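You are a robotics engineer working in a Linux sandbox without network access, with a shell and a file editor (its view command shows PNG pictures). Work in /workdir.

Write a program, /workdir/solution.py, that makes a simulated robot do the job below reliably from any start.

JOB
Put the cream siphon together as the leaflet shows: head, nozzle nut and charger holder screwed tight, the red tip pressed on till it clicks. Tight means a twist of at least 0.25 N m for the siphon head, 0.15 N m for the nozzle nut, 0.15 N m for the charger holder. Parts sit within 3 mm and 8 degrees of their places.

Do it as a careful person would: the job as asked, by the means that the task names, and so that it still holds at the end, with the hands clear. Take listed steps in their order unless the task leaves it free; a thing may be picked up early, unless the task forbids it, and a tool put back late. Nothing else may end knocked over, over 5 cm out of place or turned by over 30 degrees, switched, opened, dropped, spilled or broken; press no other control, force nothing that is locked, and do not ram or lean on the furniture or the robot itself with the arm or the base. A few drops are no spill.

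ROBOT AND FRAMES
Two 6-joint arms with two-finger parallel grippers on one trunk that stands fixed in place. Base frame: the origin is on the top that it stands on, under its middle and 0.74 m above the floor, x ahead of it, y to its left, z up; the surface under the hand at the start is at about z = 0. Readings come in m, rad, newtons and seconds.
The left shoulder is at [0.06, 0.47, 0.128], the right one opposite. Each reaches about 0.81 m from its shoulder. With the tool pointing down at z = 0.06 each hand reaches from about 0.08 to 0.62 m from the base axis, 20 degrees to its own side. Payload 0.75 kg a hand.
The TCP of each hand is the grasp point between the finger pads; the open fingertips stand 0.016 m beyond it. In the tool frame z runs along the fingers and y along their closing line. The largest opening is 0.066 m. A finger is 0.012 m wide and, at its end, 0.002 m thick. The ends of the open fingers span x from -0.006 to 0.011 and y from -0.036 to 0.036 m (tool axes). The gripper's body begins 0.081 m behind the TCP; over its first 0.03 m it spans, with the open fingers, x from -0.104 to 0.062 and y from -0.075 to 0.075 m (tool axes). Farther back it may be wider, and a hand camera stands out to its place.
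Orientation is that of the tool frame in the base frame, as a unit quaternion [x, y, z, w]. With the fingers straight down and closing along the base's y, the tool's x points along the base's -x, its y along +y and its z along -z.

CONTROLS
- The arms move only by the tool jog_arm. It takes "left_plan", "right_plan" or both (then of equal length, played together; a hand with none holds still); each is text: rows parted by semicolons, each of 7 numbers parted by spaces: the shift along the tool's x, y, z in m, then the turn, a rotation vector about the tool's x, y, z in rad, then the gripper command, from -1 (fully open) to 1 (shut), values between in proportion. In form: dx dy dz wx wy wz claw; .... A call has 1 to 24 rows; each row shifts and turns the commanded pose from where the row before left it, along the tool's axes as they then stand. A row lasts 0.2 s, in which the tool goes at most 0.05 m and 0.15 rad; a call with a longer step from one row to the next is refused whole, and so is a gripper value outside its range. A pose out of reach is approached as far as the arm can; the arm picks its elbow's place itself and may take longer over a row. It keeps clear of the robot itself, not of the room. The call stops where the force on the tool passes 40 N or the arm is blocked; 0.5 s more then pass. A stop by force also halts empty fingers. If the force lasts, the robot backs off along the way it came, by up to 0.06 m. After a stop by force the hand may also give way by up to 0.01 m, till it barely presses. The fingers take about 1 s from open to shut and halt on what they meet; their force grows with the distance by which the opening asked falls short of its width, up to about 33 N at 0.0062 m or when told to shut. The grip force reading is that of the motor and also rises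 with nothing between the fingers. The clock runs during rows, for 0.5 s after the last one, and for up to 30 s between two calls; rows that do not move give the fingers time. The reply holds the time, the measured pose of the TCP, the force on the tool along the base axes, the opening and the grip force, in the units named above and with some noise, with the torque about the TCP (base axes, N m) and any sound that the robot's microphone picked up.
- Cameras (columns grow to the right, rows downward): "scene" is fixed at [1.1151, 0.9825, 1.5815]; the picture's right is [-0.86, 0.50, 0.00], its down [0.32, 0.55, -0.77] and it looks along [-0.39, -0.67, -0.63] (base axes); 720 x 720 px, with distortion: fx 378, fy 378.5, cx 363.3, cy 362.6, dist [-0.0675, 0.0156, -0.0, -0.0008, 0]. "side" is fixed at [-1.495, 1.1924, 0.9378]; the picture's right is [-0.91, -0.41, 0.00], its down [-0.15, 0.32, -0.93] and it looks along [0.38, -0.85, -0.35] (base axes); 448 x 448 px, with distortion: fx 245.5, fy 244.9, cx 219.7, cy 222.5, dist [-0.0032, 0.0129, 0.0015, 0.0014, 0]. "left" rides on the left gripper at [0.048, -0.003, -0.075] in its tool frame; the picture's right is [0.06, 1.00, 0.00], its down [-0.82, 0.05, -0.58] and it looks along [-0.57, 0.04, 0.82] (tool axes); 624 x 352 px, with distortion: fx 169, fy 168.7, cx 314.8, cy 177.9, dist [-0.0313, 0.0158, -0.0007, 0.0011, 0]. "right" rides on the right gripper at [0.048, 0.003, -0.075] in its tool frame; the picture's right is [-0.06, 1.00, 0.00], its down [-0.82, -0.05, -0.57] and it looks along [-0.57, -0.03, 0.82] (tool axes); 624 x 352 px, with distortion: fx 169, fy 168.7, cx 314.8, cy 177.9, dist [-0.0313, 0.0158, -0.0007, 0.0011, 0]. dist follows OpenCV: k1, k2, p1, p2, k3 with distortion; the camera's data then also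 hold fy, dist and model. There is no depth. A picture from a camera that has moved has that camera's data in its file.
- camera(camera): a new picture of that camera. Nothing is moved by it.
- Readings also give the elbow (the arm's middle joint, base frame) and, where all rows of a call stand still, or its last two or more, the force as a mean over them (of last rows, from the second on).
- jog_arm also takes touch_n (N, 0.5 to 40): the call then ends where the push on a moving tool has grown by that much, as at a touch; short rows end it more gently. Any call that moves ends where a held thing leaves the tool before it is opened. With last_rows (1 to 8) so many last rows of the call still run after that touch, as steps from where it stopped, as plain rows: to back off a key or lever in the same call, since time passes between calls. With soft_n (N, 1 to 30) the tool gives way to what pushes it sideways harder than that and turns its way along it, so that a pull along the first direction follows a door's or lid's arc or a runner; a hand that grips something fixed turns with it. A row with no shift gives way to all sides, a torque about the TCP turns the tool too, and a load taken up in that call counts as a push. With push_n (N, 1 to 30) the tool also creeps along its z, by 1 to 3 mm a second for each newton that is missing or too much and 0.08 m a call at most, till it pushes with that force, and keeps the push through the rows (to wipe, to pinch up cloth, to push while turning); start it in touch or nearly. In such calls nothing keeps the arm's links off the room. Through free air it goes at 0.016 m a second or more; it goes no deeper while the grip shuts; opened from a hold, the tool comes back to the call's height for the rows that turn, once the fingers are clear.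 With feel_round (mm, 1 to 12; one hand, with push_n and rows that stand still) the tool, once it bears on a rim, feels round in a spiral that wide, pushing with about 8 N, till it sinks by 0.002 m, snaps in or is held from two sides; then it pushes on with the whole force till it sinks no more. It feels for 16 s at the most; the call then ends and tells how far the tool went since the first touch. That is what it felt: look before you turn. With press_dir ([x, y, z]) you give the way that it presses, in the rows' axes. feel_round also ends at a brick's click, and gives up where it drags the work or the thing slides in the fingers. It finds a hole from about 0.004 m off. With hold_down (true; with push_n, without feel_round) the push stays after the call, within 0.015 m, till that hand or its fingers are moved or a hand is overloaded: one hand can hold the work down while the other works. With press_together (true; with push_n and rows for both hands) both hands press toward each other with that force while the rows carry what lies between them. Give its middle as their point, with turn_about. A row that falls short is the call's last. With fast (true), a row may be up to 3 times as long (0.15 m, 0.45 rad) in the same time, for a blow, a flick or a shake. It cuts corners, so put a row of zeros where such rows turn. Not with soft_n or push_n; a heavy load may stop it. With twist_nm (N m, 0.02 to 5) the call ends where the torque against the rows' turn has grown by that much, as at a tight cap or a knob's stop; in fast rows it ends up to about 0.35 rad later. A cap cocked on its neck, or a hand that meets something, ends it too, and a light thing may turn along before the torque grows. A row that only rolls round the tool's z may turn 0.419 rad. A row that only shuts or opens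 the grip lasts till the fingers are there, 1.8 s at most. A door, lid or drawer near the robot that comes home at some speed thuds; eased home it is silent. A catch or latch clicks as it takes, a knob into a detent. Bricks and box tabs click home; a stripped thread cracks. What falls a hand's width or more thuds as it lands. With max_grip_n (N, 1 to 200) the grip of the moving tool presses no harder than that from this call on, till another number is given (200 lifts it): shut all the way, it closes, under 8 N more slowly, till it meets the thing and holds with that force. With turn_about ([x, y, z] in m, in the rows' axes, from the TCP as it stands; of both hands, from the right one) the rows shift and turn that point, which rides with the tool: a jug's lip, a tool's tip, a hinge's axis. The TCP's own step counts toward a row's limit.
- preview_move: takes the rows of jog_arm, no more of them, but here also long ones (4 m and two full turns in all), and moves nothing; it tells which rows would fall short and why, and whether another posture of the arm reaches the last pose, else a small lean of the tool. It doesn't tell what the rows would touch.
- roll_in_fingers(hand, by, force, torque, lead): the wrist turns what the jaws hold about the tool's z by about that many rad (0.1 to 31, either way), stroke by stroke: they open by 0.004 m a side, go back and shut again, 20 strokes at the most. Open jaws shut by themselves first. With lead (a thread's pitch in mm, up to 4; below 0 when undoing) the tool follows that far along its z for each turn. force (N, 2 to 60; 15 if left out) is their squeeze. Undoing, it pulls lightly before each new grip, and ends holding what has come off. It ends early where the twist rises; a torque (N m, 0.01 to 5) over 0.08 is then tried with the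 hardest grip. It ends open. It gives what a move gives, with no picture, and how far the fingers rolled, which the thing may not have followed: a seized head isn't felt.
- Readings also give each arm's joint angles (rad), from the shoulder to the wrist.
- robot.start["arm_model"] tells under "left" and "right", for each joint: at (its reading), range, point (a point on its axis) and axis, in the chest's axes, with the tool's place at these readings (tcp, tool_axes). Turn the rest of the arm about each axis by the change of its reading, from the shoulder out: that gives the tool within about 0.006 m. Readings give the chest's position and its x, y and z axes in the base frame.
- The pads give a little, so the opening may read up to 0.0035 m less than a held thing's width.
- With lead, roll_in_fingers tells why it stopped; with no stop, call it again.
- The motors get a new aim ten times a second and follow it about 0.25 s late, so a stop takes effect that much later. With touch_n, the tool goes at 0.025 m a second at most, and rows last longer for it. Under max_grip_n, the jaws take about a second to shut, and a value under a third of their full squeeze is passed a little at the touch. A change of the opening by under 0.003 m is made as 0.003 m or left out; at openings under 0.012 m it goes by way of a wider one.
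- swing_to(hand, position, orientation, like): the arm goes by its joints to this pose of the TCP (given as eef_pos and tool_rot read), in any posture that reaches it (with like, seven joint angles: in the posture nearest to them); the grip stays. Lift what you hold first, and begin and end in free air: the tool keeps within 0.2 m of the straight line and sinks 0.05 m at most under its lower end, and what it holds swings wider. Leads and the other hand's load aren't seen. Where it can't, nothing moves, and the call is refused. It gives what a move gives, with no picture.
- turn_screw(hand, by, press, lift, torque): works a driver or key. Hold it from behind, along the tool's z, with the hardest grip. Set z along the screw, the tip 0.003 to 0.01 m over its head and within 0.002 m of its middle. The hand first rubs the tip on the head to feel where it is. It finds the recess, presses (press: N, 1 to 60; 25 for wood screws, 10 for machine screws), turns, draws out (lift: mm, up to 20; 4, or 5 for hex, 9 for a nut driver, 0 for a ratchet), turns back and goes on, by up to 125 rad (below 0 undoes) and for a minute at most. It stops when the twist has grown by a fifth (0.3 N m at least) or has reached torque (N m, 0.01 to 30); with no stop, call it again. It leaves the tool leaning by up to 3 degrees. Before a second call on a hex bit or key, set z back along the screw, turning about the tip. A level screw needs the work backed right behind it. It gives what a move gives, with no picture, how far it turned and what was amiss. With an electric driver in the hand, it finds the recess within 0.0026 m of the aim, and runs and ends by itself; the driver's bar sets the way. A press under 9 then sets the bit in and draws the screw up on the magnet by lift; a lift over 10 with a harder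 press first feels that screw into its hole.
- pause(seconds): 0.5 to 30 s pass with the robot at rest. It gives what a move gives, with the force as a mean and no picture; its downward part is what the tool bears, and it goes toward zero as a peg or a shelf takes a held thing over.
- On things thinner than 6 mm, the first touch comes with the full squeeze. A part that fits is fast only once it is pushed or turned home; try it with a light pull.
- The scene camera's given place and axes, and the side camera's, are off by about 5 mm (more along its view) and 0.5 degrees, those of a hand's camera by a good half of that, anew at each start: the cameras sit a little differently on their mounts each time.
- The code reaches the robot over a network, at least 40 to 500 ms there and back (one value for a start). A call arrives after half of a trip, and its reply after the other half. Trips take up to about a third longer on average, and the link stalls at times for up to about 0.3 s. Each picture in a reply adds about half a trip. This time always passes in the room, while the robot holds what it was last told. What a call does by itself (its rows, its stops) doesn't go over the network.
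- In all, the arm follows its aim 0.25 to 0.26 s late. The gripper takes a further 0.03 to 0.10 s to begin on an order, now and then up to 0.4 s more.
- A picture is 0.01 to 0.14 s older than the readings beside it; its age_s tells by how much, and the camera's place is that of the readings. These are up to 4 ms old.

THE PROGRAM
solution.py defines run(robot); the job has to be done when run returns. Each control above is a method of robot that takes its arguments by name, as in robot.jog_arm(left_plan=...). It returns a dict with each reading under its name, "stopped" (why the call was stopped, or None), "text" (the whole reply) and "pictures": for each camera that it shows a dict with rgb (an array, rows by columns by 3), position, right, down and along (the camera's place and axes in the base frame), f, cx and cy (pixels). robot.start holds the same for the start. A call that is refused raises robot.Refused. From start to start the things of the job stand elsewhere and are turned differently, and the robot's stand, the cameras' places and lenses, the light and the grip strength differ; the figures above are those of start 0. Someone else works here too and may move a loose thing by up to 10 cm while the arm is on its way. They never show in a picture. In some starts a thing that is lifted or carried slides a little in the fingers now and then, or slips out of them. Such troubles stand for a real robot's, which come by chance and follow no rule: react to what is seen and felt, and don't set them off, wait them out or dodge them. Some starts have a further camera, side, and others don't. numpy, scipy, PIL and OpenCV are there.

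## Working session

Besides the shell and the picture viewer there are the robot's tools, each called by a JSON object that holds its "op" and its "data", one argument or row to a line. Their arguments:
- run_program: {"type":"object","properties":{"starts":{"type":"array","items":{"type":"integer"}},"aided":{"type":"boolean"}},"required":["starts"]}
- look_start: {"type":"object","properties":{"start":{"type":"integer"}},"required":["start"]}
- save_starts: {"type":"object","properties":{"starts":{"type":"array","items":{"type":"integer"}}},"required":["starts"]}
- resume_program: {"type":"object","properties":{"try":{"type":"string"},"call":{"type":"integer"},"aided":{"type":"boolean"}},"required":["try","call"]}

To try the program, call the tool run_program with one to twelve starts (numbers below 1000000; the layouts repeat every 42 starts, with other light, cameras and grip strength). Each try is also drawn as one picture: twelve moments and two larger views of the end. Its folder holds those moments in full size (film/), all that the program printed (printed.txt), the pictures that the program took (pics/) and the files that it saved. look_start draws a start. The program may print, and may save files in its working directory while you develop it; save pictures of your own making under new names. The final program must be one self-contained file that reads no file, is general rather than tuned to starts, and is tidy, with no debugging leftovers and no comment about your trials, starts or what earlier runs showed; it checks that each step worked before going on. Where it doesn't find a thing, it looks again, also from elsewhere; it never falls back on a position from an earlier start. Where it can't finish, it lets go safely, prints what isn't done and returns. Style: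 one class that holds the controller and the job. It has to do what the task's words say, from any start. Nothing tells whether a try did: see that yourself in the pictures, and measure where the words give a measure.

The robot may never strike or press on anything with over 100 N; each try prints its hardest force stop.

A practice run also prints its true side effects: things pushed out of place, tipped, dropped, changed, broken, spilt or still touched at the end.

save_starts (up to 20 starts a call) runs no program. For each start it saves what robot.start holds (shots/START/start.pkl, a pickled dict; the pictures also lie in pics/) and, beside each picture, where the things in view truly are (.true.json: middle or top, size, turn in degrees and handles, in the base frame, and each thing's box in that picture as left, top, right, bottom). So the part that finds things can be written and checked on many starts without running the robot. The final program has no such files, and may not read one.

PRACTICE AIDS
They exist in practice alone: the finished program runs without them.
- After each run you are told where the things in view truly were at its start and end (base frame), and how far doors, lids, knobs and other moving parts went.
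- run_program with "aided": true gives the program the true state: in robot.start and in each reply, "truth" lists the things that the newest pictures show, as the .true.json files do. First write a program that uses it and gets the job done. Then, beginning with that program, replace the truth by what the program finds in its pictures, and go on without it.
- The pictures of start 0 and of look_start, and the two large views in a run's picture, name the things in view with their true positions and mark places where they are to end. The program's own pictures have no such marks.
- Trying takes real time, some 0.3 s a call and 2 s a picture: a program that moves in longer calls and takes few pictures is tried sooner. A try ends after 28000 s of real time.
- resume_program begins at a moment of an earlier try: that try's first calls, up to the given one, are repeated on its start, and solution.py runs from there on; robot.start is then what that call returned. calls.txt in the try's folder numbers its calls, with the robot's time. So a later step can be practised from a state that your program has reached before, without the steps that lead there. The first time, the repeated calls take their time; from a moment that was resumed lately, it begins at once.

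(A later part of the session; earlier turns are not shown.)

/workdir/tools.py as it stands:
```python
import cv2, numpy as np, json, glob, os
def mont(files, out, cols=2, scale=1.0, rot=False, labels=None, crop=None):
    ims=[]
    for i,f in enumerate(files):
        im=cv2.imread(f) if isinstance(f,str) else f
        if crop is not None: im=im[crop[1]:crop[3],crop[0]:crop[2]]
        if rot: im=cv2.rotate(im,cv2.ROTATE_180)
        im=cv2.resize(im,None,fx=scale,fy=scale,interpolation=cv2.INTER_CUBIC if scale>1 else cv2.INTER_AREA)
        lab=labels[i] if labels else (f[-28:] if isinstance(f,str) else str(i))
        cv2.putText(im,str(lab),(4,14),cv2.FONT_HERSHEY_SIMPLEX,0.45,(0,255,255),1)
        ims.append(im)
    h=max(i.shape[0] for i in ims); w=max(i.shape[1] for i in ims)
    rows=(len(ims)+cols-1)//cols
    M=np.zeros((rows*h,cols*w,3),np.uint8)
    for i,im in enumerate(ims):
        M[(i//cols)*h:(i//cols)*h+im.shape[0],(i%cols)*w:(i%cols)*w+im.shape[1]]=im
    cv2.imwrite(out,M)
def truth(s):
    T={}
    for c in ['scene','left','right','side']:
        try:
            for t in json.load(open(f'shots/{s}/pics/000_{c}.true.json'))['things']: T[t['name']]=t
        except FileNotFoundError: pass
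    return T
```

```bash
cd /workdir; cat src/d_motion.py
```

```text
# ---------------------------------------------------------------- the job

CELL = 0.01  # the map of what stands round the parts
MAP_CORNER = np.array([-0.3, -0.8, 0.0])
MAP_X, MAP_Y = np.meshgrid(MAP_CORNER[0] + CELL * np.arange(120), MAP_CORNER[1] + CELL * np.arange(161), indexing="ij")
BOARD, BOARD_SIZE = 0.01, np.array([0.5, 0.28])  # the parts lie on the table or on a board this thick and large
MARGIN = 0.02  # kept from everything on the way
GAP = 0.008  # between an open finger and the part
APPROACH, LIFT, HOVER = 0.04, 0.035, 0.03  # the straight stretches to a grasp, up from it, and down to a mouth
# Poses of the right hand for the first pictures (x, y, z, heading, tilt, lean); the left hand mirrors them.
SURVEY = [(0.33, -0.40, 0.29, 0.8, 0.6, -0.2), (0.22, -0.45, 0.22, 1.4, 0.6, 0.1), (0.14, -0.36, 0.30, 2.5, 0.0, -0.3),
          (0.12, -0.30, 0.24, 1.4, 0.7, -0.1), (0.14, -0.20, 0.26, 0.4, 0.7, 0.3), (0.22, -0.28, 0.23, 1.5, -0.4, -0.6),
          (0.31, -0.24, 0.28, 2.8, -0.3, 0.3), (0.25, 0.00, 0.22, 2.6, -0.3, -0.2), (0.13, -0.07, 0.23, -0.2, -0.2, -0.3),
          (0.24, -0.13, 0.28, -0.6, -0.2, 0.2), (0.29, -0.14, 0.22, 0.1, 0.3, 0.0)]
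REST = (0.24, -0.42, 0.28, 0.3, 0.0, 0.0)


class SiphonJob:
    """The controller of both arms and the steps of the leaflet."""

    class Trouble(Exception):
        """A step did not go as it should."""

    def __init__(self, robot):
        self.robot = robot
        self.random = np.random.default_rng(0)
        self.arms = {}
        for hand, side in SIDE.items():
            model, picture = robot.start["arm_model"][hand], robot.start["pictures"][hand]
            q = np.delete(model["at"], 2)
            self.arms[hand] = Record(side=side, q=q, aim=chain(side, q)[0], play=np.zeros(6), grip=-1.0, opening=WIDEST, load=None,
                                     strained=False,
                                     errors=np.zeros(len(ERROR_SPREAD)), lens=lens_of(picture),
                                     mount=invert(chain(side, q)[0]) @ picture_pose(picture))
        self.places = {}  # where the parts that are in no hand stand or lie
        self.built = ["bottle"]
        self.board = np.eye(4)
        self.set_relief(np.where(MAP_X > 0.47, 0.27, 0.15))

    # ------------------------------------------------------------ moving

    def call(self, name, **arguments):
        reply = getattr(self.robot, name)(**arguments)
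        for hand, arm in self.arms.items():
            if hand + "_eef_pos" in reply:
                q = np.delete(reply[hand + "_joint angles"], 2)
                J = jacobian(arm.side, q)[:3]
                rest = reply[hand + "_eef_pos"] - chain(arm.side, q)[0][:3, 3]
                arm.q = q + np.linalg.solve(J.T @ J + 0.03 * np.eye(6), J.T @ rest)
                arm.opening = reply[hand + "_grip_width"]
        return reply

    def tool(self, hand):
        arm = self.arms[hand]
        return true_tool(arm.side, arm.errors, arm.q)

    def angles(self, hand, tools):
        """The joint readings, in both wrist postures, at which the tool truly has these poses."""
        arm = self.arms[hand]
        q = postures(arm.side, invert(foot_pose(arm.side, arm.errors)) @ tools) - arm.errors[:6]
        return q - arm.errors[6:12] * weight_torque(arm.side, q)

    def aimed(self, hand):
        arm = self.arms[hand]
        q = nearest(postures(arm.side, arm.aim), arm.q)
        return arm.q if np.isnan(q).any() or np.abs(q - arm.q).max() > 0.5 else q

    def send(self, hand, aims, grip=None, **options):
        """Plays commanded poses as rows, and keeps track of the commanded pose."""
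        arm = self.arms[hand]
        arm.grip = arm.grip if grip is None else grip
        steps = []
        for before, after in zip([arm.aim, *aims], aims):
            step = invert(before) @ after
            count = int(max(length(step[:3, 3]) / 0.048, length(rotvec(step[:3, :3])) / 0.145)) + 1
            steps += list(between(before, after, np.arange(1, count + 1) / count))
        for batch in np.array_split(steps, (len(steps) + 23) // 24):
            moves = invert(np.array([arm.aim, *batch[:-1]])) @ batch
            rows = np.column_stack([moves[:, :3, 3], rotvec(moves[:, :3, :3]), np.full(len(batch), arm.grip)])
            reply = self.call("jog_arm", **{hand + "_plan": "; ".join(" ".join(f"{v:.6f}" for v in row) for row in rows)}, **options)
            arm.aim = batch[-1]
            if reply["stopped"]:
                arm.aim, arm.play, arm.strained = chain(arm.side, arm.q)[0], np.zeros(6), True
                break
        return reply

    def follow(self, hand, path, grip=None, hop=0.0, **options):
        """Moves the joints along a path of readings, leading each joint by its dead band.

        The arm ignores the least changes of its aim, unless they come with a hop."""
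        arm = self.arms[hand]
        start, aimed = arm.q, self.aimed(hand)
        play, aims = arm.play, []
        for before, q in zip([start, *path], path):
            play = np.clip(play + 8 * (q - before), -PLAY, PLAY)
            aims.append(q + aimed - start + play - arm.play)
        aims, arm.play = list(chain(arm.side, aims)[0]), play
        return self.send(hand, [shifted(aims[0], hop * UP)] * bool(hop) + aims, grip, **options)

    def line(self, hand, goal, step=0.015, start=None):
        """Joint readings along the straight way of the tool to the goal, or None."""
        arm = self.arms[hand]
        path = [arm.q if start is None else start]
        here = true_tool(arm.side, arm.errors, path[0])
        move = invert(here) @ goal
        count = int(max(length(move[:3, 3]), 0.15 * length(rotvec(move[:3, :3]))) / step) + 1
        for options in self.angles(hand, between(here, goal, np.arange(1, count + 1) / count)):
            path.append(nearest(options, path[-1]))
        path = np.array(path[1:])
        return path if ((path > LOWEST) & (path < HIGHEST)).all() else None

    def glide(self, hand, goal, step=0.015, grip=None, **options):
        path = self.line(hand, goal, step)
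        if path is None:
            raise self.Trouble(f"the {hand} hand cannot reach on")
        return self.follow(hand, path, grip, **options)

    def settle(self, hand, goal, within=0.0005, point=PAD, rise=0.001, tries=8):
        """Brings a point of the tool to its goal in small corrections, judged by the readings."""
        arm = self.arms[hand]
        for _ in range(tries):
            tool = self.tool(hand)
            miss, askew = apply(goal, point) - apply(tool, point), rotvec(goal[:3, :3] @ tool[:3, :3].T)
            self.note("   settle", (miss * 1000).round(1), (askew * 1000).round())
            if length(miss[:2]) < within and abs(miss[2]) < rise and length(askew) < 0.035:
                return True
            miss[2] -= np.clip(miss[2], -rise / 2, rise / 2)
            weights = 1 / np.array([0.0001, 0.0001, 0.0002, 0.01, 0.01, 0.01])
            J = jacobian(arm.side, arm.q + arm.errors[:6], point) * weights[:, None]
            change = np.linalg.solve(J.T @ J + np.diag([1e4, 1e5, 1e4, 3e3, 3e3, 1e3]), J.T @ (np.r_[miss, askew] * weights))
            self.follow(hand, [arm.q + 0.8 * change], hop=0.002)
        return False

    def set_grip(self, hand, opening=None, **options):
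        """Opens the fingers that far, or shuts them."""
        arm = self.arms[hand]
        grip = 1.0 if opening is None else float(np.clip(1 - 2 * opening / WIDEST, -1, 1))
        return self.send(hand, [arm.aim], grip, **options)

    # ------------------------------------------------------------ keeping clear

    def set_relief(self, heights):
        """Makes the distance map from the heights of what stands on the table, and from the robot's trunk."""
        z = CELL * np.arange(50)
        trunk = np.hypot(MAP_X[..., None] + 0.25 * (z - 0.1).clip(0), MAP_Y[..., None]) < np.where(z < 0.1, 0.05, 0.03)
        feet = np.hypot(MAP_X - SHOULDER[0], np.abs(MAP_Y) - SHOULDER[1])[..., None] < np.where(z < 0.03, 0.11, 0.075) * (z < 0.15)
        self.field = np.float32(CELL * (ndimage.distance_transform_edt(~(trunk | feet | (z < heights[..., None]))) - 0.5))

    def balls(self, hand, q, opening=None, loaded=True):
        """Centres and radii of the balls that cover the hand, what it holds, and the arm."""
        arm = self.arms[hand]
        own = hand_balls(arm.opening if opening is None else opening)
        if loaded and arm.load:
            held = part_balls(arm.load.name)
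            own = np.vstack([own, np.column_stack([apply(arm.load.place, held[:, :3]), held[:, 3]])])
        tool, _, pivots = chain(arm.side, np.atleast_2d(q) + arm.errors[:6])
        shares = np.linspace(0, 1, 7)[:-1, None]
        links = [pivots[:, [a]] * (1 - s) + pivots[:, [b]] * s for a, b, s in ((2, 3, shares), (2, 0, shares[:3]))]
        centres = apply(foot_pose(arm.side, arm.errors), np.concatenate([apply(tool, own[:, :3]), *links], 1))
        return centres, np.r_[own[:, 3], np.full(9, 0.045)]

    def without(self, *names):
        return {name: place for name, place in self.places.items() if name not in names}

    def past_board(self, points):
        """How far the points lie outside the board's edge; negative over the board."""
        sides = np.abs(apply(invert(self.board), points)[..., :2]) - BOARD_SIZE / 2
        return length(sides.clip(0)) + sides.max(-1).clip(max=0)

    def clearance(self, hand, q, opening=None, loaded=True, things=None, sink=0.0, alone=False):
        """For each set of readings the least distance of the arm from things, the table and the other arm.

        For the fingers and their load, the table and the board count as lower by the sink."""
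        centres, radii = self.balls(hand, q, opening, loaded)
        cells = np.moveaxis((centres - MAP_CORNER) / CELL, -1, 0)
        z = centres[..., 2].copy()
        z[:, :2 * len(FINGER_BALLS)] += sink
        z[:, len(hand_balls(0)):-9] += sink
        room = np.minimum(z, np.hypot(self.past_board(centres).clip(0), (z - BOARD).clip(0)))
        room = np.minimum(room, ndimage.map_coordinates(self.field, cells, order=1, mode="nearest"))
        for name, place in (self.places if things is None else things).items():
            room = np.minimum(room, distance_to(name, place, centres))
        if not alone:
            (others,), sizes = self.balls(OTHER[hand], self.arms[OTHER[hand]].q)
            squares = (centres ** 2).sum(-1)[..., None] + (others ** 2).sum(-1) - 2 * centres @ others.T
            room = np.minimum(room, (np.sqrt(squares.clip(0)) - sizes).min(-1))
        return (room - radii).min(1)

    def reachable(self, hand, ways, spare=0.1):
        """Readings for each way (tool poses in a row) in its easier wrist posture, and its cost; infinite where there is none."""
        arm = self.arms[hand]
        q = np.swapaxes(self.angles(hand, ways), 1, 2)
        fine = ((q > LOWEST + spare) & (q < HIGHEST - spare)).all(-1) & (q[..., 2] > 0.55) & (np.abs(q[..., 4]) > 0.25)
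        fine &= (np.abs(q[..., 3]) < 2.0) & (np.abs(q[..., 0] - 1) < 1.7) & (np.abs(q - q[:, :, :1]).max(-1) < 1.2)
        strain = 3 * (1.0 - q[..., 2]).clip(0) + 0.3 * q[..., 3] ** 2 + 2 * (0.6 - np.abs(q[..., 4])).clip(0)
        cost = np.where(fine, 0.1 * length((q - arm.q) * TRAVEL) + strain, np.inf).max(-1)
        return q[np.arange(len(q)), cost.argmin(-1)], cost.min(-1)

    def rank(self, hand, ways, opening, things, alone=True):
        """Readings and costs of the ways, with narrow places counted in."""
        q, cost = self.reachable(hand, ways)
        fine = np.isfinite(cost)
        if fine.any():
            room = self.clearance(hand, q[fine].reshape(-1, 6), opening, False, things, 0.005, alone).reshape(fine.sum(), -1)
            cost[fine] += np.where(room.min(1) > 0, (0.012 / (room.clip(0) + 0.002)).mean(1), np.inf)
        return q, cost

    def plan(self, hand, goal):
        """Corners of a free way through joint space to the goal, or None."""
        arm = self.arms[hand]
        ends = np.array([arm.q, goal])
        room = self.clearance(hand, ends)

        def free(a, b):
            q = np.linspace(a, b, int(length((b - a) * TRAVEL) / 0.05) + 3)
            needed = (room - 0.002 + 0.04 * length((q[:, None] - ends) * TRAVEL)).min(1).clip(max=MARGIN)
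            return (self.clearance(hand, q) > needed).all()

        if free(*ends):
            return [goal]
        tools = true_tool(arm.side, arm.errors, ends)
        nodes = [*ends, self.rest_angles(hand)]
        for end, tool in zip(ends, tools):
            lifts = [z * UP - back * tool[:3, 2] for z in (0, 0.04, 0.09, 0.16) for back in (0, 0.05, 0.11) if z + back]
            nodes += [nearest(options, end) for options in self.angles(hand, shifted(tool, np.array(lifts)))]
            nodes += list(end - np.outer((0.12, 0.25, 0.45), (0, 1, 0, 0, 0, 0)))
        shares = self.random.random((70, 1))
        nodes += list(ends[0] * shares + ends[1] * (1 - shares) + self.random.normal((0, -0.3, 0, 0, 0, 0), (0.3, 0.25, 0.3, 0.3, 0.4, 0.5), (70, 6)))
        extra = np.array(nodes[2:])
        extra = extra[((extra > LOWEST + 0.08) & (extra < HIGHEST - 0.08)).all(1) & (extra[:, 2] > 0.55)]
        nodes = np.vstack([ends, extra[self.clearance(hand, extra) > min(MARGIN, room.min() + 0.004)]])
        costs, checked = length((nodes[:, None] - nodes) * TRAVEL) + 0.15, set()
        costs[0, 1] = costs[1, 0] = np.inf
        for _ in range(300):
            before = csgraph.dijkstra(costs, indices=1, return_predecessors=True)[1]
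            if before[0] < 0:
                return None
            way = [0]
            while way[-1] != 1:
                way.append(before[way[-1]])
            for a, b in zip(way, way[1:]):
                if (a, b) not in checked and not free(nodes[a], nodes[b]):
                    costs[a, b] = costs[b, a] = np.inf
                    break
                checked.add((a, b))
            else:
                return list(nodes[way[1:]])
        return None

    def travel(self, hand, goal, corners=None):
        """Goes to the readings by a free way."""
        arm = self.arms[hand]
        corners = corners or self.plan(hand, goal)
        if corners is None:
            raise self.Trouble(f"no free way for the {hand} arm")
        if arm.strained:
            self.swing(hand, arm.q)
        path = []
        for a, b in zip([arm.q, *corners], corners):
            tools = chain(arm.side, np.linspace(a, b, 12))[0]
            steps = invert(tools[:-1]) @ tools[1:]
            count = int(11 * max(length(steps[:, :3, 3]).max() / 0.042, length(rotvec(steps[:, :3, :3])).max() / 0.135) * (1.3 if arm.load else 1)) + 1
            path += list(a + np.outer(np.r_[0.35, np.arange(1, count), count - 0.35, count] / count, b - a))
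        if self.follow(hand, path)["stopped"]:
            raise self.Trouble(f"the {hand} arm met something on its way")
        if np.abs(arm.q - goal).max() > 0.15:
            self.swing(hand, goal)

    def swing(self, hand, q):
        """Sets the commanded pose anew, to that of these joint angles."""
        arm = self.arms[hand]
        aim = chain(arm.side, q)[0]
        try:
            self.call("swing_to", hand=hand, position=aim[:3, 3].tolist(), orientation=Rotation.from_matrix(aim[:3, :3]).as_quat().tolist(),
                      like=np.insert(q, 2, 0.0).tolist())
            arm.aim, arm.play, arm.strained = aim, np.zeros(6), False
        except self.robot.Refused:
            if np.abs(arm.q - q).max() > 0.15:
                raise self.Trouble(f"the {hand} arm is not in the posture that was planned")

    def posed(self, hand, x, y, z, heading, tilt, lean):
        """The readings for a pose given for the right hand; mirrored for the left."""
        mirror = -SIDE[hand]
        return self.angles(hand, pose(pointing(mirror * heading, tilt, mirror * lean), (x, mirror * y, z)))[0]

    def rest_angles(self, hand):
        return self.posed(hand, *REST)

    def rest(self, hand):
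        if np.abs(self.arms[hand].q - self.rest_angles(hand)).max() > 0.1:
            self.travel(hand, self.rest_angles(hand))

    # ------------------------------------------------------------ seeing

    def view_from(self, hand, picture=None, q=None):
        """What goes with a picture of this hand: the true place of its camera, and the hands in its way."""
        arm = self.arms[hand]
        view = Record(hand=hand, lens=arm.lens, readings={h: a.q for h, a in self.arms.items()},
                      hulls={h: hand_hulls(a.opening + 0.002 * bool(a.load), h != hand) for h, a in self.arms.items()})
        if picture:
            arm.q = nearest(postures(arm.side, picture_pose(picture) @ invert(arm.mount)), arm.q)
            view.rgb = np.ascontiguousarray(picture["rgb"], np.uint8)
            view.smooth = cv2.GaussianBlur(255 * (np.float32(view.rgb) / 255) ** 0.75, (0, 0), 0.6)
        view.readings[hand] = arm.q if q is None else q
        return self.place_view(view)

    def place_view(self, view):
        tools = {h: true_tool(a.side, a.errors, view.readings[h]) for h, a in self.arms.items()}
        arm = self.arms[view.hand]
        view.camera = tools[view.hand] @ true_mount(arm.errors, arm.mount)
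        view.hands = [(invert(tools[h]), view.hulls[h]) for h in (view.hand, OTHER[view.hand])]
        return view

    def look(self, hand):
        return self.view_from(hand, self.call("camera", camera=hand)["pictures"][hand])

    def survey(self):
        """Pictures of the whole table from both hands."""
        views = []
        for hand in self.arms:
            self.rest(OTHER[hand])
            for spot in SURVEY:
                self.travel(hand, self.posed(hand, *spot))
                views.append(self.look(hand))
        self.rest(hand)
        return views

    def calibrate(self, views):
        """Finds the errors of both arms from the pictures, and returns the points of the room that are well fixed."""
        readings = np.array([view.readings[view.hand] for view in views])
        hands = np.array([view.hand for view in views])

        def cameras_of(errors):
            cameras = np.zeros((len(views), 4, 4))
            for (hand, arm), own in zip(self.arms.items(), errors.reshape(2, -1)):
                cameras[hands == hand] = true_tool(arm.side, own, readings[hands == hand]) @ true_mount(own, arm.mount)
            return cameras

        found, spread = [features(view) for view in views], np.tile(ERROR_SPREAD, 2)
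        errors = np.zeros(len(spread))
        for gate, widest, steps in ((0.16, 10, 14), (0.016, 2, 8), (0.011, 1, 6)):
            picture, track, rays = tracks(found, cameras_of(errors), gate)
            errors, points, scatter, miss = adjust_bundle(cameras_of, errors, spread, picture, track, rays, views[0].lens.focal[0],
                                                          np.geomspace(widest, 0.3, steps).clip(0.5))
            self.note("calibrated", len(points), np.median(miss), np.bincount(picture, miss < 1))
        for arm, own in zip(self.arms.values(), errors.reshape(2, -1)):
            arm.errors = own
        for view in views:
            self.place_view(view)
        return points[(scatter < 0.01) & (np.bincount(track, miss < 1.0) >= 3)]
```

```bash
cd /workdir; cat src/e_see.py src/f_hands.py src/g_screw.py src/z_end.py
```

```text
    def map_room(self, points):
        """Takes what stands higher than the board, and is no part, for an obstacle."""
        points = points[(points[:, 2] > 0.04) & (points[:, 2] < 0.3)]
        for name, place in self.places.items():
            points = points[distance_to(name, place, points) > 0.025]
        for hand in self.arms:
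            (centres,), radii = self.balls(hand, self.rest_angles(hand))
            points = points[(length(points[:, None] - centres) - radii).min(1) > 0.03]
        points = points[(length(points[:, :2]) > 0.1) & (length(np.abs(points[:, :2]) - SHOULDER[:2]) > 0.15)]
        points = points[cKDTree(points).query_ball_point(points, 0.04, return_length=True) >= 3]
        heights = np.zeros(MAP_X.shape)
        for x, y, z in points:
            near = np.hypot(MAP_X - x, MAP_Y - y) < 0.02
            heights[near] = np.maximum(heights[near], z + 0.01)
        self.set_relief(ndimage.grey_closing(heights, 9))
        self.note("relief", len(points))

    def vantage(self, hand, marks, near, heights, unlike=(), skip=(), room=0.025):
        """Readings from which the hand's camera sees the marks, from about that near and from another side than before."""
        arm, n = self.arms[hand], 4000
        middle = marks.mean(0)
        rise, bearing = self.random.uniform(*heights, n), self.random.uniform(-np.pi, np.pi, n)
        away = np.column_stack([np.cos(rise) * np.cos(bearing), np.cos(rise) * np.sin(bearing), np.sin(rise)])
        far = near * self.random.uniform(1, 2.2, n)
        aside = self.random.uniform((-0.5, -0.7), (0.5, 0.45), (n, 2))
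        cameras = frame(-away, np.cross(-away, UP)) @ turn(2, self.random.uniform(-np.pi, np.pi, n))
        cameras = cameras @ np.swapaxes(frame(np.column_stack([aside, np.ones(n)])), 1, 2)
        tools = pose(cameras, middle + away * far[:, None]) @ invert(true_mount(arm.errors, arm.mount))
        q, cost = self.reachable(hand, tools[:, None])
        q = q[:, 0]
        cost += 2.5 * np.log(far / near) + 0.3 * length(aside)
        for eye in unlike:
            cost += 2.0 * np.abs(away @ unit(eye - middle)) ** 4
        order = np.argsort(cost)[:np.isfinite(cost).sum()]
        for batch in np.array_split(order, len(order) // 40 + 1):
            for i in batch[self.clearance(hand, q[batch], sink=-0.02) > room] if len(batch) else ():
                view = self.view_from(hand, q=q[i])
                hidden = ~in_sight(view, marks, margin=6)
                for name, place in self.places.items():
                    if name not in skip:
                        line = middle + np.outer(np.linspace(0, 1, 40), view.camera[:3, 3] - middle)
                        hidden |= distance_to(name, place, line).min() < 0.008
                corners = not hidden.any() and self.plan(hand, q[i])
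                if corners:
                    return corners
        return None

    def look_at(self, hand, marks, near, heights, unlike=(), skip=()):
        corners = self.vantage(hand, marks, near, heights, unlike, skip)
        if corners is None:
            return None
        self.travel(hand, corners[-1], corners)
        return self.look(hand)

    # ------------------------------------------------------------ taking and giving

    def grasps(self, name, headings, tilts, height=None, depth=None, across=PAD[0]):
        """Tool poses in the part's frame, with the fingers to both sides of its axis."""
        grip = GRIPS[name]
        R = pointing(headings, tilts)
        return pose(R, UP * (height or grip.height) - R @ np.array([across, grip.aside, FINGERTIP - (depth or grip.depth)]))

    def seat(self, name):
        """The frame at the mouth that the part goes into or over."""
        base, point, _ = SEATS[name]
        return pose(self.upright(), apply(self.places[base], point))

    def upright(self):
        return frame(self.places["bottle"][:3, 2], self.places.get("head", np.eye(4))[:3, 0])

    def set_down_ways(self, hand, name, grasp, mouth, depth):
        """The readings and costs with which the held part can go down at the mouth, for all headings."""
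        spins = pose(turn(2, np.linspace(-np.pi, np.pi, 72, endpoint=False)))
        levels = pose(p=np.outer([HOVER, 0, -depth], UP))
        ways = mouth @ levels @ spins[:, None] @ grasp
        ways = np.concatenate([ways, ways[:, -1:] @ pose(p=(0, 0, -0.03))], 1)
        return self.rank(hand, ways, GRIPS[name].width + 0.008, self.without(name))

    def choose_grasp(self, name, mouth, depth):
        """The hand, and the grasp in the part's frame, with which the part is best taken and brought to the mouth."""
        place, grip = self.places[name], GRIPS[name]
        up = place[2, :3]
        if up[2] > 0.6:
            headings, tilts = np.linspace(-np.pi, np.pi, 48, endpoint=False), np.linspace(-0.2, grip.tilt, 6)
        else:
            headings, tilts = np.arctan2(-up[1], -up[0]) + np.add.outer([0, np.pi], [-0.15, 0, 0.15]).ravel(), np.linspace(0.95, 1.95, 6)
            tilts = np.r_[tilts, -tilts]
        if name == "head":
            headings = headings[np.abs(np.cos(headings)) > 0.75]
        best = (np.inf,)
        for hand in self.arms:
            for tilt in tilts:
                grasps = self.grasps(name, headings, tilt)
                ways = place @ grasps[:, None] @ pose(p=np.outer([-APPROACH, -APPROACH / 2, 0], UP))
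                ways = np.concatenate([ways, shifted(ways[:, -1:], LIFT * UP)], 1)
                q, cost = self.rank(hand, ways, min(WIDEST, grip.width + 2 * GAP), self.without(name))
                cost += 4 * np.abs(ways[:, 0, 2, 1]) + 0.5 * (1 + ways[:, 0, 2, 2]) + 1.5 * (tilt < -0.5) + grip.level * abs(tilt)
                i = cost.argmin()
                if cost[i] < best[0]:
                    total = cost[i] + self.set_down_ways(hand, name, grasps[i], mouth, depth)[1].min()
                    if total < best[0]:
                        best = (total, hand, grasps[i], q[i, 0], tilt)
        if len(best) == 1:
            raise self.Trouble(f"no hand can take the {name} and bring it to its place")
        self.note("grasp", name, best[1], "cost", best[0], "tilt", best[4], best[3].round(2))
        return best[1:4]

    def regrasp(self, name, grasp, tool):
        """The pose of the tool for this grasp, with the round part's frame turned to suit the tool's heading."""
        place = self.places[name]
        side = place[:3, :3].T @ tool[:3, 1]
        return place @ pose(turn(2, np.arctan2(side[1], side[0]) - np.arctan2(grasp[1, 1], grasp[0, 1]))) @ grasp

    def refit(self, name, views, shift=0.003, tilt=0.03, slack=0.0004):
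        """Fits a part anew near its known place; tells how well it fits."""
        place = self.places[name]
        lying = abs(place[2, 2]) < 0.6
        found, = fit([group({name: place}, (shift, shift, min(shift, 0.001)), tilt, 0.1 if lying or name == "head" else 0)], views,
                     self.screens(name), slack)
        self.note("refit", name, found.score, (middle_of(name, found.parts[name]) - middle_of(name, place)) * 1000)
        self.places[name] = found.parts[name]
        return found.score

    def screens(self, name):
        """The parts that may hide this one."""
        middle = middle_of(name, self.places[name])
        return {other: place for other, place in self.places.items() if other != name and distance_to(other, place, middle) < 0.12}

    def take(self, name, mouth, depth):
        """Takes a loose part up, and returns the hand that holds it."""
        grip = GRIPS[name]
        hand, grasp, q = self.choose_grasp(name, mouth, depth)
        arm = self.arms[hand]
        self.rest(OTHER[hand])
        self.set_grip(hand, grip.width + 2 * GAP, max_grip_n=200)
        self.travel(hand, q)
        for back in (0.6 * APPROACH, 0):
            self.refit(name, [self.look(hand)], 0.002, 0.01, slack=0)
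            goal = self.regrasp(name, grasp, self.tool(hand)) @ pose(p=(0, 0, -back))
            self.glide(hand, goal, 0.006)
            self.settle(hand, goal, 0.0007)
        place = invert(self.tool(hand)) @ self.places[name]
        self.set_grip(hand, max_grip_n=grip.force)
        self.note("width", arm.opening)
        arm.load = Record(name=name, place=centred(place, grip))
        del self.places[name]
        self.glide(hand, shifted(self.tool(hand), LIFT * UP), 0.006)
        return hand

    def sight(self, hand, views, target):
        """Fits the held part and the parts of the target to pictures of both hands."""
        load = self.arms[hand].load
        tool = self.tool(hand)
        held = group({load.name: tool @ load.place}, 0.0015, 0.05, 0.05 * (load.name == "head"), apply(tool, PAD))
        fixed = group({name: self.places[name] for name in target}, 0.002, 0.01, 0.02 * ("head" in target))
        before = fixed.pivot, held.pivot
        fit([held, fixed], views, {name: self.places[name] for name in self.built if name not in target},
            [0.0 if view.hand == hand else 0.003 for view in views])
        self.note("sight", held.score, (held.pivot - before[1]) * 1000, fixed.score, (fixed.pivot - before[0]) * 1000)
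        load.place = invert(tool) @ held.parts[load.name]
        move = fixed.parts[target[0]] @ invert(self.places[target[0]])
        for name in self.built:
            self.places[name] = move @ self.places[name]

    def over(self, hand, mouth, height):
        """The tool's pose that puts the held part in line with the mouth, its end that high over it."""
        load = self.arms[hand].load
        part = self.tool(hand) @ load.place
        return pose(frame(mouth[:3, 2], part[:3, 0]), apply(mouth, height * UP)) @ invert(load.place)

    def offset(self, hand, mouth):
        """Where the held part's end is in the frame of the mouth."""
        return (invert(mouth) @ self.tool(hand) @ self.arms[hand].load.place)[:3, 3]

    def bring(self, hand, mouth, depth):
        load = self.arms[hand].load
        q, cost = self.set_down_ways(hand, load.name, invert(load.place), mouth, depth)
        if np.isinf(cost.min()):
            raise self.Trouble(f"the {load.name} cannot be brought to its place")
        self.note("bring", cost.min(), q[cost.argmin(), 0].round(2))
        self.travel(hand, q[cost.argmin(), 0])

    def lower(self, hand, mouth, height, within=0.0004):
        """Brings the held part in line with the mouth, that high over it, coming from above."""
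        if self.offset(hand, mouth)[2] > height + 0.004:
            self.glide(hand, self.over(hand, mouth, height + 0.002), 0.004)
        done = self.settle(hand, self.over(hand, mouth, height), within, self.arms[hand].load.place[:3, 3], 0.0015)
        self.note("lowered", height * 1000, done, self.offset(hand, mouth) * 1000)

    def sink(self, hand, mouth, depth, step=0.003):
        """Lowers the held part step by step till it is that deep in the mouth or rests on something, and tells how deep it got."""
        arm = self.arms[hand]
        height, behind, easy = self.offset(hand, mouth)[2], 0.0, (arm.aim, arm.play)
        while height > 0.0005 - depth and behind < 0.0045:
            asked = min(step, height + depth + 0.001)
            reply = self.glide(hand, self.over(hand, mouth, height - asked), 0.004)
            gained = height - self.offset(hand, mouth)[2]
            height, behind = height - gained, max(0.0, behind + asked - 1.5 * gained)
            if behind < 0.003:
                easy = (arm.aim, arm.play)
            self.note("   sink", self.offset(hand, mouth) * 1000, behind * 1000, reply[hand + "_ft_force"])
        if behind >= 0.003:
            self.send(hand, [easy[0]])
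            arm.play = easy[1]
        return -height

    def work_spot(self):
        """A free place for the bottle, where one hand can screw from above while the other holds the bottle; and the former hand."""
        here = self.places["bottle"][:3, 3]
        spots = np.array([here * (1, 1, 0)] + [(x, y, 0) for x in np.arange(0.13, 0.42, 0.015) for y in np.arange(-0.3, 0.301, 0.015)])
        edge = self.past_board(spots)
        spots[:, 2] = BOARD * (edge < 0)
        free = np.min([distance_to(name, place, spots) for name, place in self.without(*self.built).items()], 0)
        free = np.minimum(free, ndimage.map_coordinates(self.field, ((spots + 0.06 * UP - MAP_CORNER) / CELL).T, order=1))
        reaches = length(spots[:, None, :2] - SHOULDER[:2] * [(1, 1), (1, -1)])
        near, far = reaches.min(1), reaches.max(1)
        cost = 20 * (near - 0.42).clip(0) + 12 * (far - 0.58).clip(0) + 15 * (0.12 - free).clip(0) + 10 * (0.2 - spots[:, 0]).clip(0)
        cost += 1.0 * length(spots - here) + 0.4 * (np.arange(len(spots)) > 0)
        cost[(np.abs(edge) < 0.038) | (free < 0.06) | (near > 0.455)] = np.inf
        best = (np.inf,)
        for i in np.argsort(cost)[:60]:
            hand = list(self.arms)[reaches[i].argmin()]
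            total = cost[i] + self.holds(OTHER[hand], pose(p=spots[i]))[2].min() if cost[i] < best[0] - 0.8 else np.inf
            if total < best[0]:
                best = (total, spots[i], hand, cost[i], free[i])
        self.note("spot", best)
        return best[1:3]

    def holds(self, hand, place):
        """Grasps round the bottle's body that leave the other hand room above, with their readings and costs."""
        headings = np.linspace(-np.pi, np.pi, 48, endpoint=False)
        grasps = np.vstack([self.grasps("bottle", headings, tilt, 0.095, 0.013) for tilt in (1.25, 1.4, 1.55, -1.1, -1.3, -1.5)])
        ways = place @ grasps[:, None] @ pose(p=np.outer([-0.06, -0.03, 0], UP))
        return (grasps, *self.rank(hand, ways, WIDEST, {**self.without(*self.built), "sweep": place}))

    def let_go(self, hand, back=APPROACH):
        arm = self.arms[hand]
        self.places[arm.load.name] = self.tool(hand) @ arm.load.place
        arm.load = None
        self.set_grip(hand, arm.opening + 0.012)
        goal = self.tool(hand) @ pose(p=(0, 0, -back))
        self.glide(hand, goal, 0.005)
        self.settle(hand, goal, 0.005, rise=0.008)
        arm.strained = True

    # ------------------------------------------------------------ screwing and pressing

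    def refit_built(self, views, shift=0.003):
        """Fits all that is put together so far, as one thing."""
        found, = fit([group({name: self.places[name] for name in self.built}, (shift, shift, 0.001), 0.01, 0.03 * ("head" in self.built))], views,
                     slack=0.0004 * (len(views) > 1))
        self.note("refit built", found.score, (found.parts["bottle"] - self.places["bottle"])[:3, 3] * 1000)
        self.places.update(found.parts)
        return found.score

    def hold_bottle(self, hand):
        grasps, q, cost = self.holds(hand, pose(p=self.places["bottle"][:3, 3]))
        if np.isinf(cost.min()):
            raise self.Trouble("the bottle cannot be held where it stands")
        self.note("hold", cost.min(), cost.argmin() // 48, q[cost.argmin(), 0].round(2))
        self.set_grip(hand, WIDEST, max_grip_n=200)
        self.travel(hand, q[cost.argmin(), 0])
        for back in (0.035, 0.0):
            self.refit_built([self.look(hand)])
            goal = self.regrasp("bottle", grasps[cost.argmin()], self.tool(hand)) @ pose(p=(0, 0, -back))
            self.glide(hand, goal, 0.006)
            self.settle(hand, goal, 0.001, rise=0.003)
        self.set_grip(hand)
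        self.note("holds", self.arms[hand].opening)

    def from_above(self, hand, name, roll, height, depth):
        """The tool's pose on the part's axis, with the last joint about at this roll."""
        place = self.places[name]
        tools = pose(self.upright(), place[:3, 3]) @ self.grasps(name, np.linspace(-np.pi, np.pi, 120, endpoint=False), 0.0, height, depth, 0.0)
        cost = np.abs(SIDE[hand] * self.angles(hand, tools)[:, 0, 5] + roll)
        if name == "head":
            cost += 9 * (np.abs(tools[:, :3, 0] @ place[:3, 0]) < 0.8)
        return tools[np.nan_to_num(cost, nan=np.inf).argmin()]

    def rolled(self, hand):
        return -SIDE[hand] * self.arms[hand].q[5]

    def roll(self, hand, angle, step, **options):
        """Turns the last joint alone."""
        arm = self.arms[hand]
        count = int(np.ceil(abs(angle) / step))
        return self.send(hand, list(arm.aim @ pose(turn(2, angle * np.arange(1, count + 1) / count))), **options)

    def note(self, *words):
        pass


def run(robot):
    SiphonJob(robot).run()
```

```bash
cd /workdir; cat harness.py; cat solution.py; cat show.py ov.py
```

```text
"""development harness: logging, checkpoints, truth"""
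import os; os.environ.setdefault('OMP_NUM_THREADS','1'); os.environ.setdefault('OPENBLAS_NUM_THREADS','1')
import pickle, time, traceback, copy
from siphon import *
import siphon
cv2.setNumThreads(1)
np.set_printoptions(precision=4,suppress=True,linewidth=200)
NAMES={'siphon bottle':'bottle','head gasket':'gasket','valve piston':'piston','gas charger':'charger','siphon head':'head','nozzle nut':'nut','charger holder':'holder','tulip tip':'tip'}
def fmt(w):
    if isinstance(w,(float,np.floating)): return '%.4g'%w
    return str(w)
def light(view):
    return Record(**{k:v for k,v in vars(view).items() if k not in ('smooth','tints','edges')})
def load_view(path):
    v=pickle.load(open(path,'rb')); return revive(v)
def revive(v):
    if hasattr(siphon,'develop'): siphon.develop(v)
    else: v.smooth=cv2.GaussianBlur(255*(np.float32(v.rgb)/255)**0.75,(0,0),0.6)
    return v
def truth_place(t):
    """rough pose from the practice truth"""
    n=NAMES[t['name']]; c=np.array(t['centre']); tilt=np.radians(t['tilt']); yaw=np.radians(t['yaw'])
    if t['tilt']<45:
        R=turn(2,yaw+np.pi)
        if n=='head': c=c-R[:,0]*0.010
    else: R=frame([np.cos(yaw),np.sin(yaw),0],UP)
    return pose(R,c-R[:,2]*HEIGHT[n]/2-[0.002,0,0])
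class Dev(SiphonJob):
    def __init__(s,robot,resume=None):
        if resume:
            s.__dict__.update(pickle.load(open(resume,'rb'))); s.robot=robot
            for a in s.arms.values(): a.strained=True
        else:
            s.ncall=0; s.truth={t['name']:t for t in robot.start.get('truth',[])}; s.tag=''; s.now=0
            super().__init__(robot)
        s.out=open('log.txt','w'); s.calls=[]; s.t0=time.time(); os.makedirs('views',exist_ok=True)
    def note(s,*w):
        s.out.write('[%d %.0fs cpu%.0f] '%(s.ncall,s.now,time.process_time())+' '.join(fmt(x) for x in w)+'\n'); s.out.flush()
    def call(s,name,**k):
        aims={h:a.aim.copy() for h,a in s.arms.items()}
        s.ncall+=1
        r=super().call(name,**k)
        s.now=r.get('time',s.now); s.reply=r if name!='camera' else getattr(s,'reply',None)
        for t in r.get('truth',[]) or []: s.truth[t['name']]=t
        s.calls.append((s.ncall,name,k,{a:b for a,b in r.items() if a!='pictures'},aims,{h:(a.q.copy(),a.play.copy()) for h,a in s.arms.items()}))
        if r.get('stopped'): s.note('STOPPED',name,r['stopped'][:250])
        for line in r.get('text','').split('\n'):
            if any(w in line.lower() for w in ('sound','click','heard','thud','crack')): s.note('SOUND',line)
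        return r
    def look(s,hand):
        v=super().look(hand); v.n=s.ncall; v.tag=s.tag; v.truth=copy.deepcopy(s.truth); v.places=dict(s.places)
        pickle.dump(light(v),open('views/%04d.pkl'%s.ncall,'wb')); return v
    def checkpoint(s,name):
        d={k:v for k,v in s.__dict__.items() if k not in ('robot','out','calls','t0')}
        pickle.dump(d,open('cp_%s.pkl'%name,'wb')); s.note('CHECKPOINT',name,s.ncall); s.save()
    def save(s): pickle.dump(s.calls,open('calls.pkl','wb'))
    def guarded(s,f):
        try: f()
        except Exception: s.note(traceback.format_exc()); print(traceback.format_exc()[-600:])
        finally: s.save(); s.note('END wall',time.time()-s.t0)
def board_from_truth(j):
    t=j.truth['siphon parts board']; j.board=pose(turn(2,np.radians(t['yaw'])),[t['centre'][0]-0.002,t['centre'][1],0])
def fit_from_truth(j,name,U):
    tn=[a for a,b in NAMES.items() if b==name][0]; t=U[-1].truth[tn]; P=truth_place(t); c=middle_of(name,P)
    if name=='head': P=shifted(P,[0,0,t['foot_top_z'][0]-P[2,3]])
    lying=abs(P[2,2])<0.5; best=None
    for a in (np.arange(16)*np.pi/8 if lying else [0]):
        if lying: R=frame([np.cos(a),np.sin(a),0],UP); P=pose(R,c-R[:,2]*HEIGHT[name]/2)
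        P=shifted(P,search({name:P},U,{},0.014)[0])
        g,=fit([group({name:P},0.004,0.05,0.2 if lying or name=='head' else 0)],U,slack=0.0004)
        if best is None or g.score>best.score: best=g
    return best,c
def tr(j,name):
    t=j.truth[[a for a,b in NAMES.items() if b==name][0]]; return name,t['centre'],t['yaw'],t['tilt'],t['foot_top_z']
def put(j,name,target,extra=0.0):
    j.tag=name; depth=SEATS[name][2]; j.rest('left'); j.rest('right')
    hand=j.take(name,j.seat(name),depth); j.look(hand); j.checkpoint(name+'_up')
    j.bring(hand,j.seat(name),depth); own=j.look(hand); m=j.seat(name)
    marks=apply(m,np.outer([-0.02,0,0.03,0.03+min(0.03,HEIGHT[name])],UP))
    v=j.look_at(OTHER[hand],marks,0.11,(0.15,0.6),[own.camera[:3,3]],skip=j.built); j.note('eye',v.camera[:3,3]-m[:3,3])
    for h in (0.010,0.003,0.002):
        j.sight(hand,[j.look(hand),j.look(OTHER[hand])],target); j.note('offset',j.offset(hand,j.seat(name))*1000)
        j.lower(hand,j.seat(name),h,0.002 if h>0.005 else 0.0005)
    j.checkpoint(name+'_over')
    j.note('sunk',j.sink(hand,j.seat(name),depth+extra)); j.look(hand); j.look(OTHER[hand]); j.checkpoint(name+'_in')
    j.let_go(hand); j.look(hand); j.look(OTHER[hand]); j.built.append(name)
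    j.note([tr(j,n) for n in j.built]); j.checkpoint(name)
def screw_test(j,name,height,depth,opening,twist,lift,strokes=6,force=200,chunk=1.2,step=0.1):
    hand=j.turner; arm=j.arms[hand]; j.tag='screw'; j.set_grip(hand,opening,max_grip_n=200)
    for stroke in range(strokes):
        goal=j.from_above(hand,name,-2.3,height,depth)
        j.travel(hand,j.angles(hand,shifted(goal,lift*UP))[0])
        v=j.look(hand); j.refit(name,[v],0.002,0.005,slack=0); goal=j.from_above(hand,name,j.rolled(hand),height,depth)
        j.glide(hand,shifted(goal,lift/2*UP),0.006); j.settle(hand,shifted(goal,lift/2*UP),0.001,rise=0.003)
        j.glide(hand,goal,0.006); j.settle(hand,goal,0.001,rise=0.002); j.set_grip(hand,max_grip_n=force); j.note('grip',arm.opening,j.rolled(hand))
        inhand=invert(j.tool(hand))@j.places[name]; j.checkpoint(name+'grip%d'%stroke)
        j.glide(hand,shifted(j.tool(hand),-0.002*UP))
        for _ in range(8):
            if j.rolled(hand)>2.3: break
            r=j.roll(hand,min(chunk,2.4-j.rolled(hand)),step,twist_nm=twist); j.look(hand)
            j.note('roll',j.rolled(hand),'z',j.tool(hand)[2,3]*1000,r[hand+'_moment'],r[hand+'_ft_force'],r[OTHER[hand]+'_moment'][2],tr(j,name)[1:],tr(j,'bottle')[2])
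            if r['stopped']: j.places[name]=j.tool(hand)@inhand; j.checkpoint(name+'tight'); return
        j.places[name]=j.tool(hand)@inhand
        j.set_grip(hand,opening); goal=shifted(j.tool(hand),lift*UP); j.glide(hand,goal,0.006); j.settle(hand,goal,0.005,rise=0.008); arm.strained=True
import sys; sys.path.insert(0,'/workdir')
from harness import *
def run(robot):
    j=Dev(robot,'/workdir/runs/013_start0/cp_held.pkl')
    def job():
        screw_test(j,'head',0.015,0.008,WIDEST,0.4,0.045,4)
    j.guarded(job)
from harness import *
import glob
from tools import mont
def loadjob(run,cp):
    j=Dev.__new__(Dev); j.__dict__.update(pickle.load(open(f'{run}/cp_{cp}.pkl','rb'))); j.note=lambda *w:print(*[fmt(x) for x in w]); return j
def views_of(run,j=None,tag=None):
    V=[pickle.load(open(f,'rb')) for f in sorted(glob.glob(run+'/views/*.pkl'))]
    V=[revive(v) for v in V if tag is None or v.tag==tag]
    if j: [j.place_view(v) for v in V]
    return V
def draw(v,parts,screens={},size=300,pad=1.6,centre=None,half=None,text=''):
    cols=visible_outline(v,parts,screens,1.5); uv=project(v.lens,v.camera,cols[0])
    if centre is not None:
        c=project(v.lens,v.camera,np.array(centre)); h=half/length(centre-v.camera[:3,3])*169
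    elif len(uv)<3: return np.zeros((size,size,3),np.uint8)
    else: c=(uv.min(0)+uv.max(0))/2; h=max(np.ptp(uv,axis=0).max()*pad/2,15)
    k=size/2/h; at=centre if centre is not None else cols[0].mean(0)
    up=project(v.lens,v.camera,at+UP*0.001)-project(v.lens,v.camera,at); a=np.arctan2(up[0],-up[1]); R=np.array([[np.cos(a),np.sin(a)],[-np.sin(a),np.cos(a)]])*k
    im=cv2.warpAffine(v.rgb[...,::-1].copy(),np.c_[R,size/2-R@c],(size,size),flags=cv2.INTER_CUBIC); im=np.clip(255*(im/255.)**0.75,0,255).astype(np.uint8)
    for u,f in zip(uv,cols[4]): cv2.circle(im,tuple(np.round((size/2+R@(u-c))*8).astype(int)),5,(0,255,0) if f else (255,255,0),-1,cv2.LINE_AA,3)
    cv2.putText(im,text,(3,size-5),0,0.4,(255,255,255),1)
    return im
"""ov.py run [first last] : whole pictures of a run with the believed places drawn"""
from show import *
import sys
run=sys.argv[1]; a,b=(int(sys.argv[2]),int(sys.argv[3])) if len(sys.argv)>3 else (0,9999)
ims=[];L=[]
for f in sorted(glob.glob(run+'/views/*.pkl')):
    v=load_view(f)
    if a<=v.n<=b:
        im=np.clip(255*(v.rgb[...,::-1]/255.)**0.75,0,255).astype(np.uint8); ims.append(im); L.append('%d %s %s'%(v.n,v.hand,v.tag))
mont(ims,'v/a.png',cols=3,labels=L,rot=True)
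```

```bash
cd /workdir; ls runs; cat runs/014_start0/log.txt | grep -v settle | cut -c1-260 | head -70; cat shots/0/pics/*scene*.true.json | head -c 5000; ls shots/0 shots/0/pics; cat tools.py
```

```text
003_start0
004_start0
005_start0
006_start0
006_start1
007_start0
007_start1
007_start2
007_start3
008_start0
009_start0
009_start1
010_start0
011_start0
011_start3
012_start0
013_start0
014_start0
[251 485s cpu0] refit head 0.6444 [ 0.2423  2.1811 -1.3088]
[254 490s cpu0] grip 0.0584 -1.292
[254 490s cpu0] CHECKPOINT headgrip0 254
[257 495s cpu0] roll -0.09554 z 165.4 [-0.11, -0.03, 0.05] [1.8, -3.9, -0.2] -0.08 ([0.314, 0.128, 0.166], 97.0, 0, [0.143, 0.19]) 128
[259 499s cpu1] roll 1.104 z 165.1 [0.12, 0.43, 0.03] [-0.1, -2.4, 2.1] -0.02 ([0.303, 0.134, 0.166], 28.0, 0, [0.143, 0.189]) 128
[261 502s cpu1] roll 2.306 z 165 [-0.03, 0.02, 0.08] [-0.9, -1.1, -0.2] -0.04 ([0.305, 0.145, 0.166], -41.0, 0, [0.142, 0.189]) 128
[267 518s cpu1] refit head 0.5893 [ 1.3773 -0.1631 -0.1625]
[273 528s cpu1] grip 0.0592 -2.698
[273 528s cpu1] CHECKPOINT headgrip1 273
[276 532s cpu1] roll -1.505 z 166.6 [0.01, 0.17, 0.11] [0.5, 1.8, 8.1] -0.09 ([0.317, 0.147, 0.165], -109.0, 0, [0.142, 0.188]) 128
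[278 536s cpu1] roll -0.3055 z 165.8 [-0.06, 0.31, 0.06] [2.5, 0.3, 11.2] -0.15 ([0.324, 0.138, 0.165], -178.0, 0, [0.142, 0.188]) 128
[280 540s cpu1] roll 0.8972 z 165.6 [0.16, 0.46, 0.03] [2.3, -0.3, 8.8] -0.12 ([0.317, 0.128, 0.164], 113.0, 0, [0.141, 0.187]) 128
[282 544s cpu1] roll 2.094 z 165.4 [0.31, 0.22, 0.06] [2.5, -1.0, 5.1] -0.03 ([0.306, 0.131, 0.164], 44.0, 0, [0.141, 0.187]) 128
[284 546s cpu1] roll 2.403 z 165.2 [0.09, 0.2, 0.09] [1.2, 1.3, 4.8] 0 ([0.304, 0.133, 0.164], 27.0, 0, [0.141, 0.187]) 128
[290 561s cpu1] refit head 0.6371 [-0.0978  0.3751  0.6303]
[293 567s cpu1] grip 0.0588 -1.979
[293 567s cpu1] CHECKPOINT headgrip2 293
[296 571s cpu1] roll -0.792 z 164.7 [-0.1, 0.17, 0.07] [3.8, -3.1, 14.1] -0.04 ([0.306, 0.145, 0.163], -41.0, 0, [0.14, 0.187]) 128
[298 575s cpu1] roll 0.4047 z 164.4 [-0.34, 0.68, 0.05] [2.5, 0.1, 8.0] -0.08 ([0.317, 0.147, 0.163], -110.0, 0, [0.14, 0.187]) 128
[300 579s cpu1] roll 1.611 z 164.1 [0.0, 0.15, 0.08] [-0.8, 1.0, 2.9] -0.11 ([0.323, 0.138, 0.163], -179.0, 0, [0.14, 0.186]) 128
[302 582s cpu1] roll 2.397 z 164 [0.07, 0.18, 0.04] [1.0, -0.6, 3.6] -0.01 ([0.32, 0.131, 0.163], 136.0, 0, [0.139, 0.186]) 128
[308 598s cpu1] refit head 0.5819 [ 0.1987 -0.012   0.0349]
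[312 605s cpu1] grip 0.0588 -2.693
[312 605s cpu1] CHECKPOINT headgrip3 312
[315 609s cpu1] roll -1.503 z 162.9 [0.37, 0.24, 0.06] [2.9, -1.2, 6.3] -0.08 ([0.309, 0.129, 0.162], 67.0, 0, [0.139, 0.185]) 128
[317 613s cpu1] roll -0.3001 z 162.4 [-0.1, 0.32, 0.05] [4.3, -2.3, 8.6] -0.03 ([0.303, 0.138, 0.162], -2.0, 0, [0.139, 0.185]) 128
[319 617s cpu1] roll 0.8996 z 162 [0.09, 0.41, 0.02] [0.5, 0.4, 6.2] -0.08 ([0.31, 0.148, 0.161], -70.0, 0, [0.138, 0.185]) 128
[321 621s cpu1] roll 2.097 z 161.7 [0.15, 0.07, 0.06] [0.7, 1.2, 3.2] -0.02 ([0.321, 0.145, 0.161], -139.0, 0, [0.138, 0.184]) 128
[323 623s cpu1] roll 2.398 z 161.7 [-0.24, 0.08, 0.05] [2.0, -0.8, 1.8] 0 ([0.323, 0.142, 0.161], -156.0, 0, [0.138, 0.184]) 128
[325 628s cpu1] END wall 586.7
{"time_s": 0.0, "things": [{"name": "siphon bottle", "centre": [0.345, 0.006, 0.08], "size": [0.06, 0.06, 0.14], "yaw": 127.0, "tilt": 0, "foot_top_z": [0.01, 0.15], "box": [391, 425, 405, 451]}, {"name": "head gasket", "centre": [0.459, 0.153, 0.016], "size": [0.047, 0.047, 0.011], "yaw": -120.0, "tilt": 0, "foot_top_z": [0.01, 0.021], "box": [390, 472, 400, 481]}, {"name": "valve piston", "centre": [0.177, 0.066, 0.013], "size": [0.012, 0.012, 0.026], "yaw": 128.0, "tilt": 0, "foot_top_z": [0.0, 0.026]}, {"name": "gas charger", "centre": [0.367, -0.209, 0.042], "size": [0.018, 0.017, 0.064], "yaw": -59.0, "tilt": 0, "foot_top_z": [0.01, 0.074], "box": [370, 413, 374, 422]}, {"name": "siphon head", "centre": [0.236, 0.008, 0.033], "size": [0.08, 0.06, 0.046], "yaw": -165.0, "tilt": 0, "foot_top_z": [0.01, 0.056], "box": [410, 429, 422, 442]}, {"name": "nozzle nut", "centre": [0.22, -0.08, 0.022], "size": [0.023, 0.023, 0.034], "yaw": -169.0, "tilt": 90, "foot_top_z": [0.01, 0.033], "box": [404, 422, 410, 429]}, {"name": "charger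 holder", "centre": [0.347, -0.087, 0.024], "size": [0.027, 0.027, 0.073], "yaw": -78.0, "tilt": 90, "foot_top_z": [0.01, 0.037], "box": [381, 428, 393, 438]}, {"name": "tulip tip", "centre": [0.17, -0.073, 0.019], "size": [0.019, 0.019, 0.038], "yaw": -107.0, "tilt": 87, "foot_top_z": [0.009, 0.029]}, {"name": "siphon parts board", "centre": [0.302, -0.035, 0.014], "size": [0.5, 0.28, 0.027], "yaw": -106.0, "tilt": 0, "foot_top_z": [0.0, 0.027], "box": [362, 401, 443, 484]}, {"name": "siphon leaflet", "centre": [0.597, -0.032, 0.133], "size": [0.42, 0.193, 0.265], "yaw": -100.0, "tilt": 0, "foot_top_z": [0.0, 0.265], "box": [321, 400, 385, 505]}]}shots/0:
pics
start.pkl

shots/0/pics:
000_left.json
000_left.png
000_left.true.json
000_right.json
000_right.png
000_right.true.json
000_scene.json
000_scene.png
000_scene.true.json
000_side.json
000_side.png
000_side.true.json
import cv2, numpy as np, json, glob, os
def mont(files, out, cols=2, scale=1.0, rot=False, labels=None, crop=None):
    ims=[]
    for i,f in enumerate(files):
        im=cv2.imread(f) if isinstance(f,str) else f
        if crop is not None: im=im[crop[1]:crop[3],crop[0]:crop[2]]
        if rot: im=cv2.rotate(im,cv2.ROTATE_180)
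        im=cv2.resize(im,None,fx=scale,fy=scale,interpolation=cv2.INTER_CUBIC if scale>1 else cv2.INTER_AREA)
        lab=labels[i] if labels else (f[-28:] if isinstance(f,str) else str(i))
        cv2.putText(im,str(lab),(4,14),cv2.FONT_HERSHEY_SIMPLEX,0.45,(0,255,255),1)
        ims.append(im)
    h=max(i.shape[0] for i in ims); w=max(i.shape[1] for i in ims)
    rows=(len(ims)+cols-1)//cols
    M=np.zeros((rows*h,cols*w,3),np.uint8)
    for i,im in enumerate(ims):
        M[(i//cols)*h:(i//cols)*h+im.shape[0],(i%cols)*w:(i%cols)*w+im.shape[1]]=im
    cv2.imwrite(out,M)
def truth(s):
    T={}
    for c in ['scene','left','right','side']:
        try:
            for t in json.load(open(f'shots/{s}/pics/000_{c}.true.json'))['things']: T[t['name']]=t
        except FileNotFoundError: pass
    return T
```

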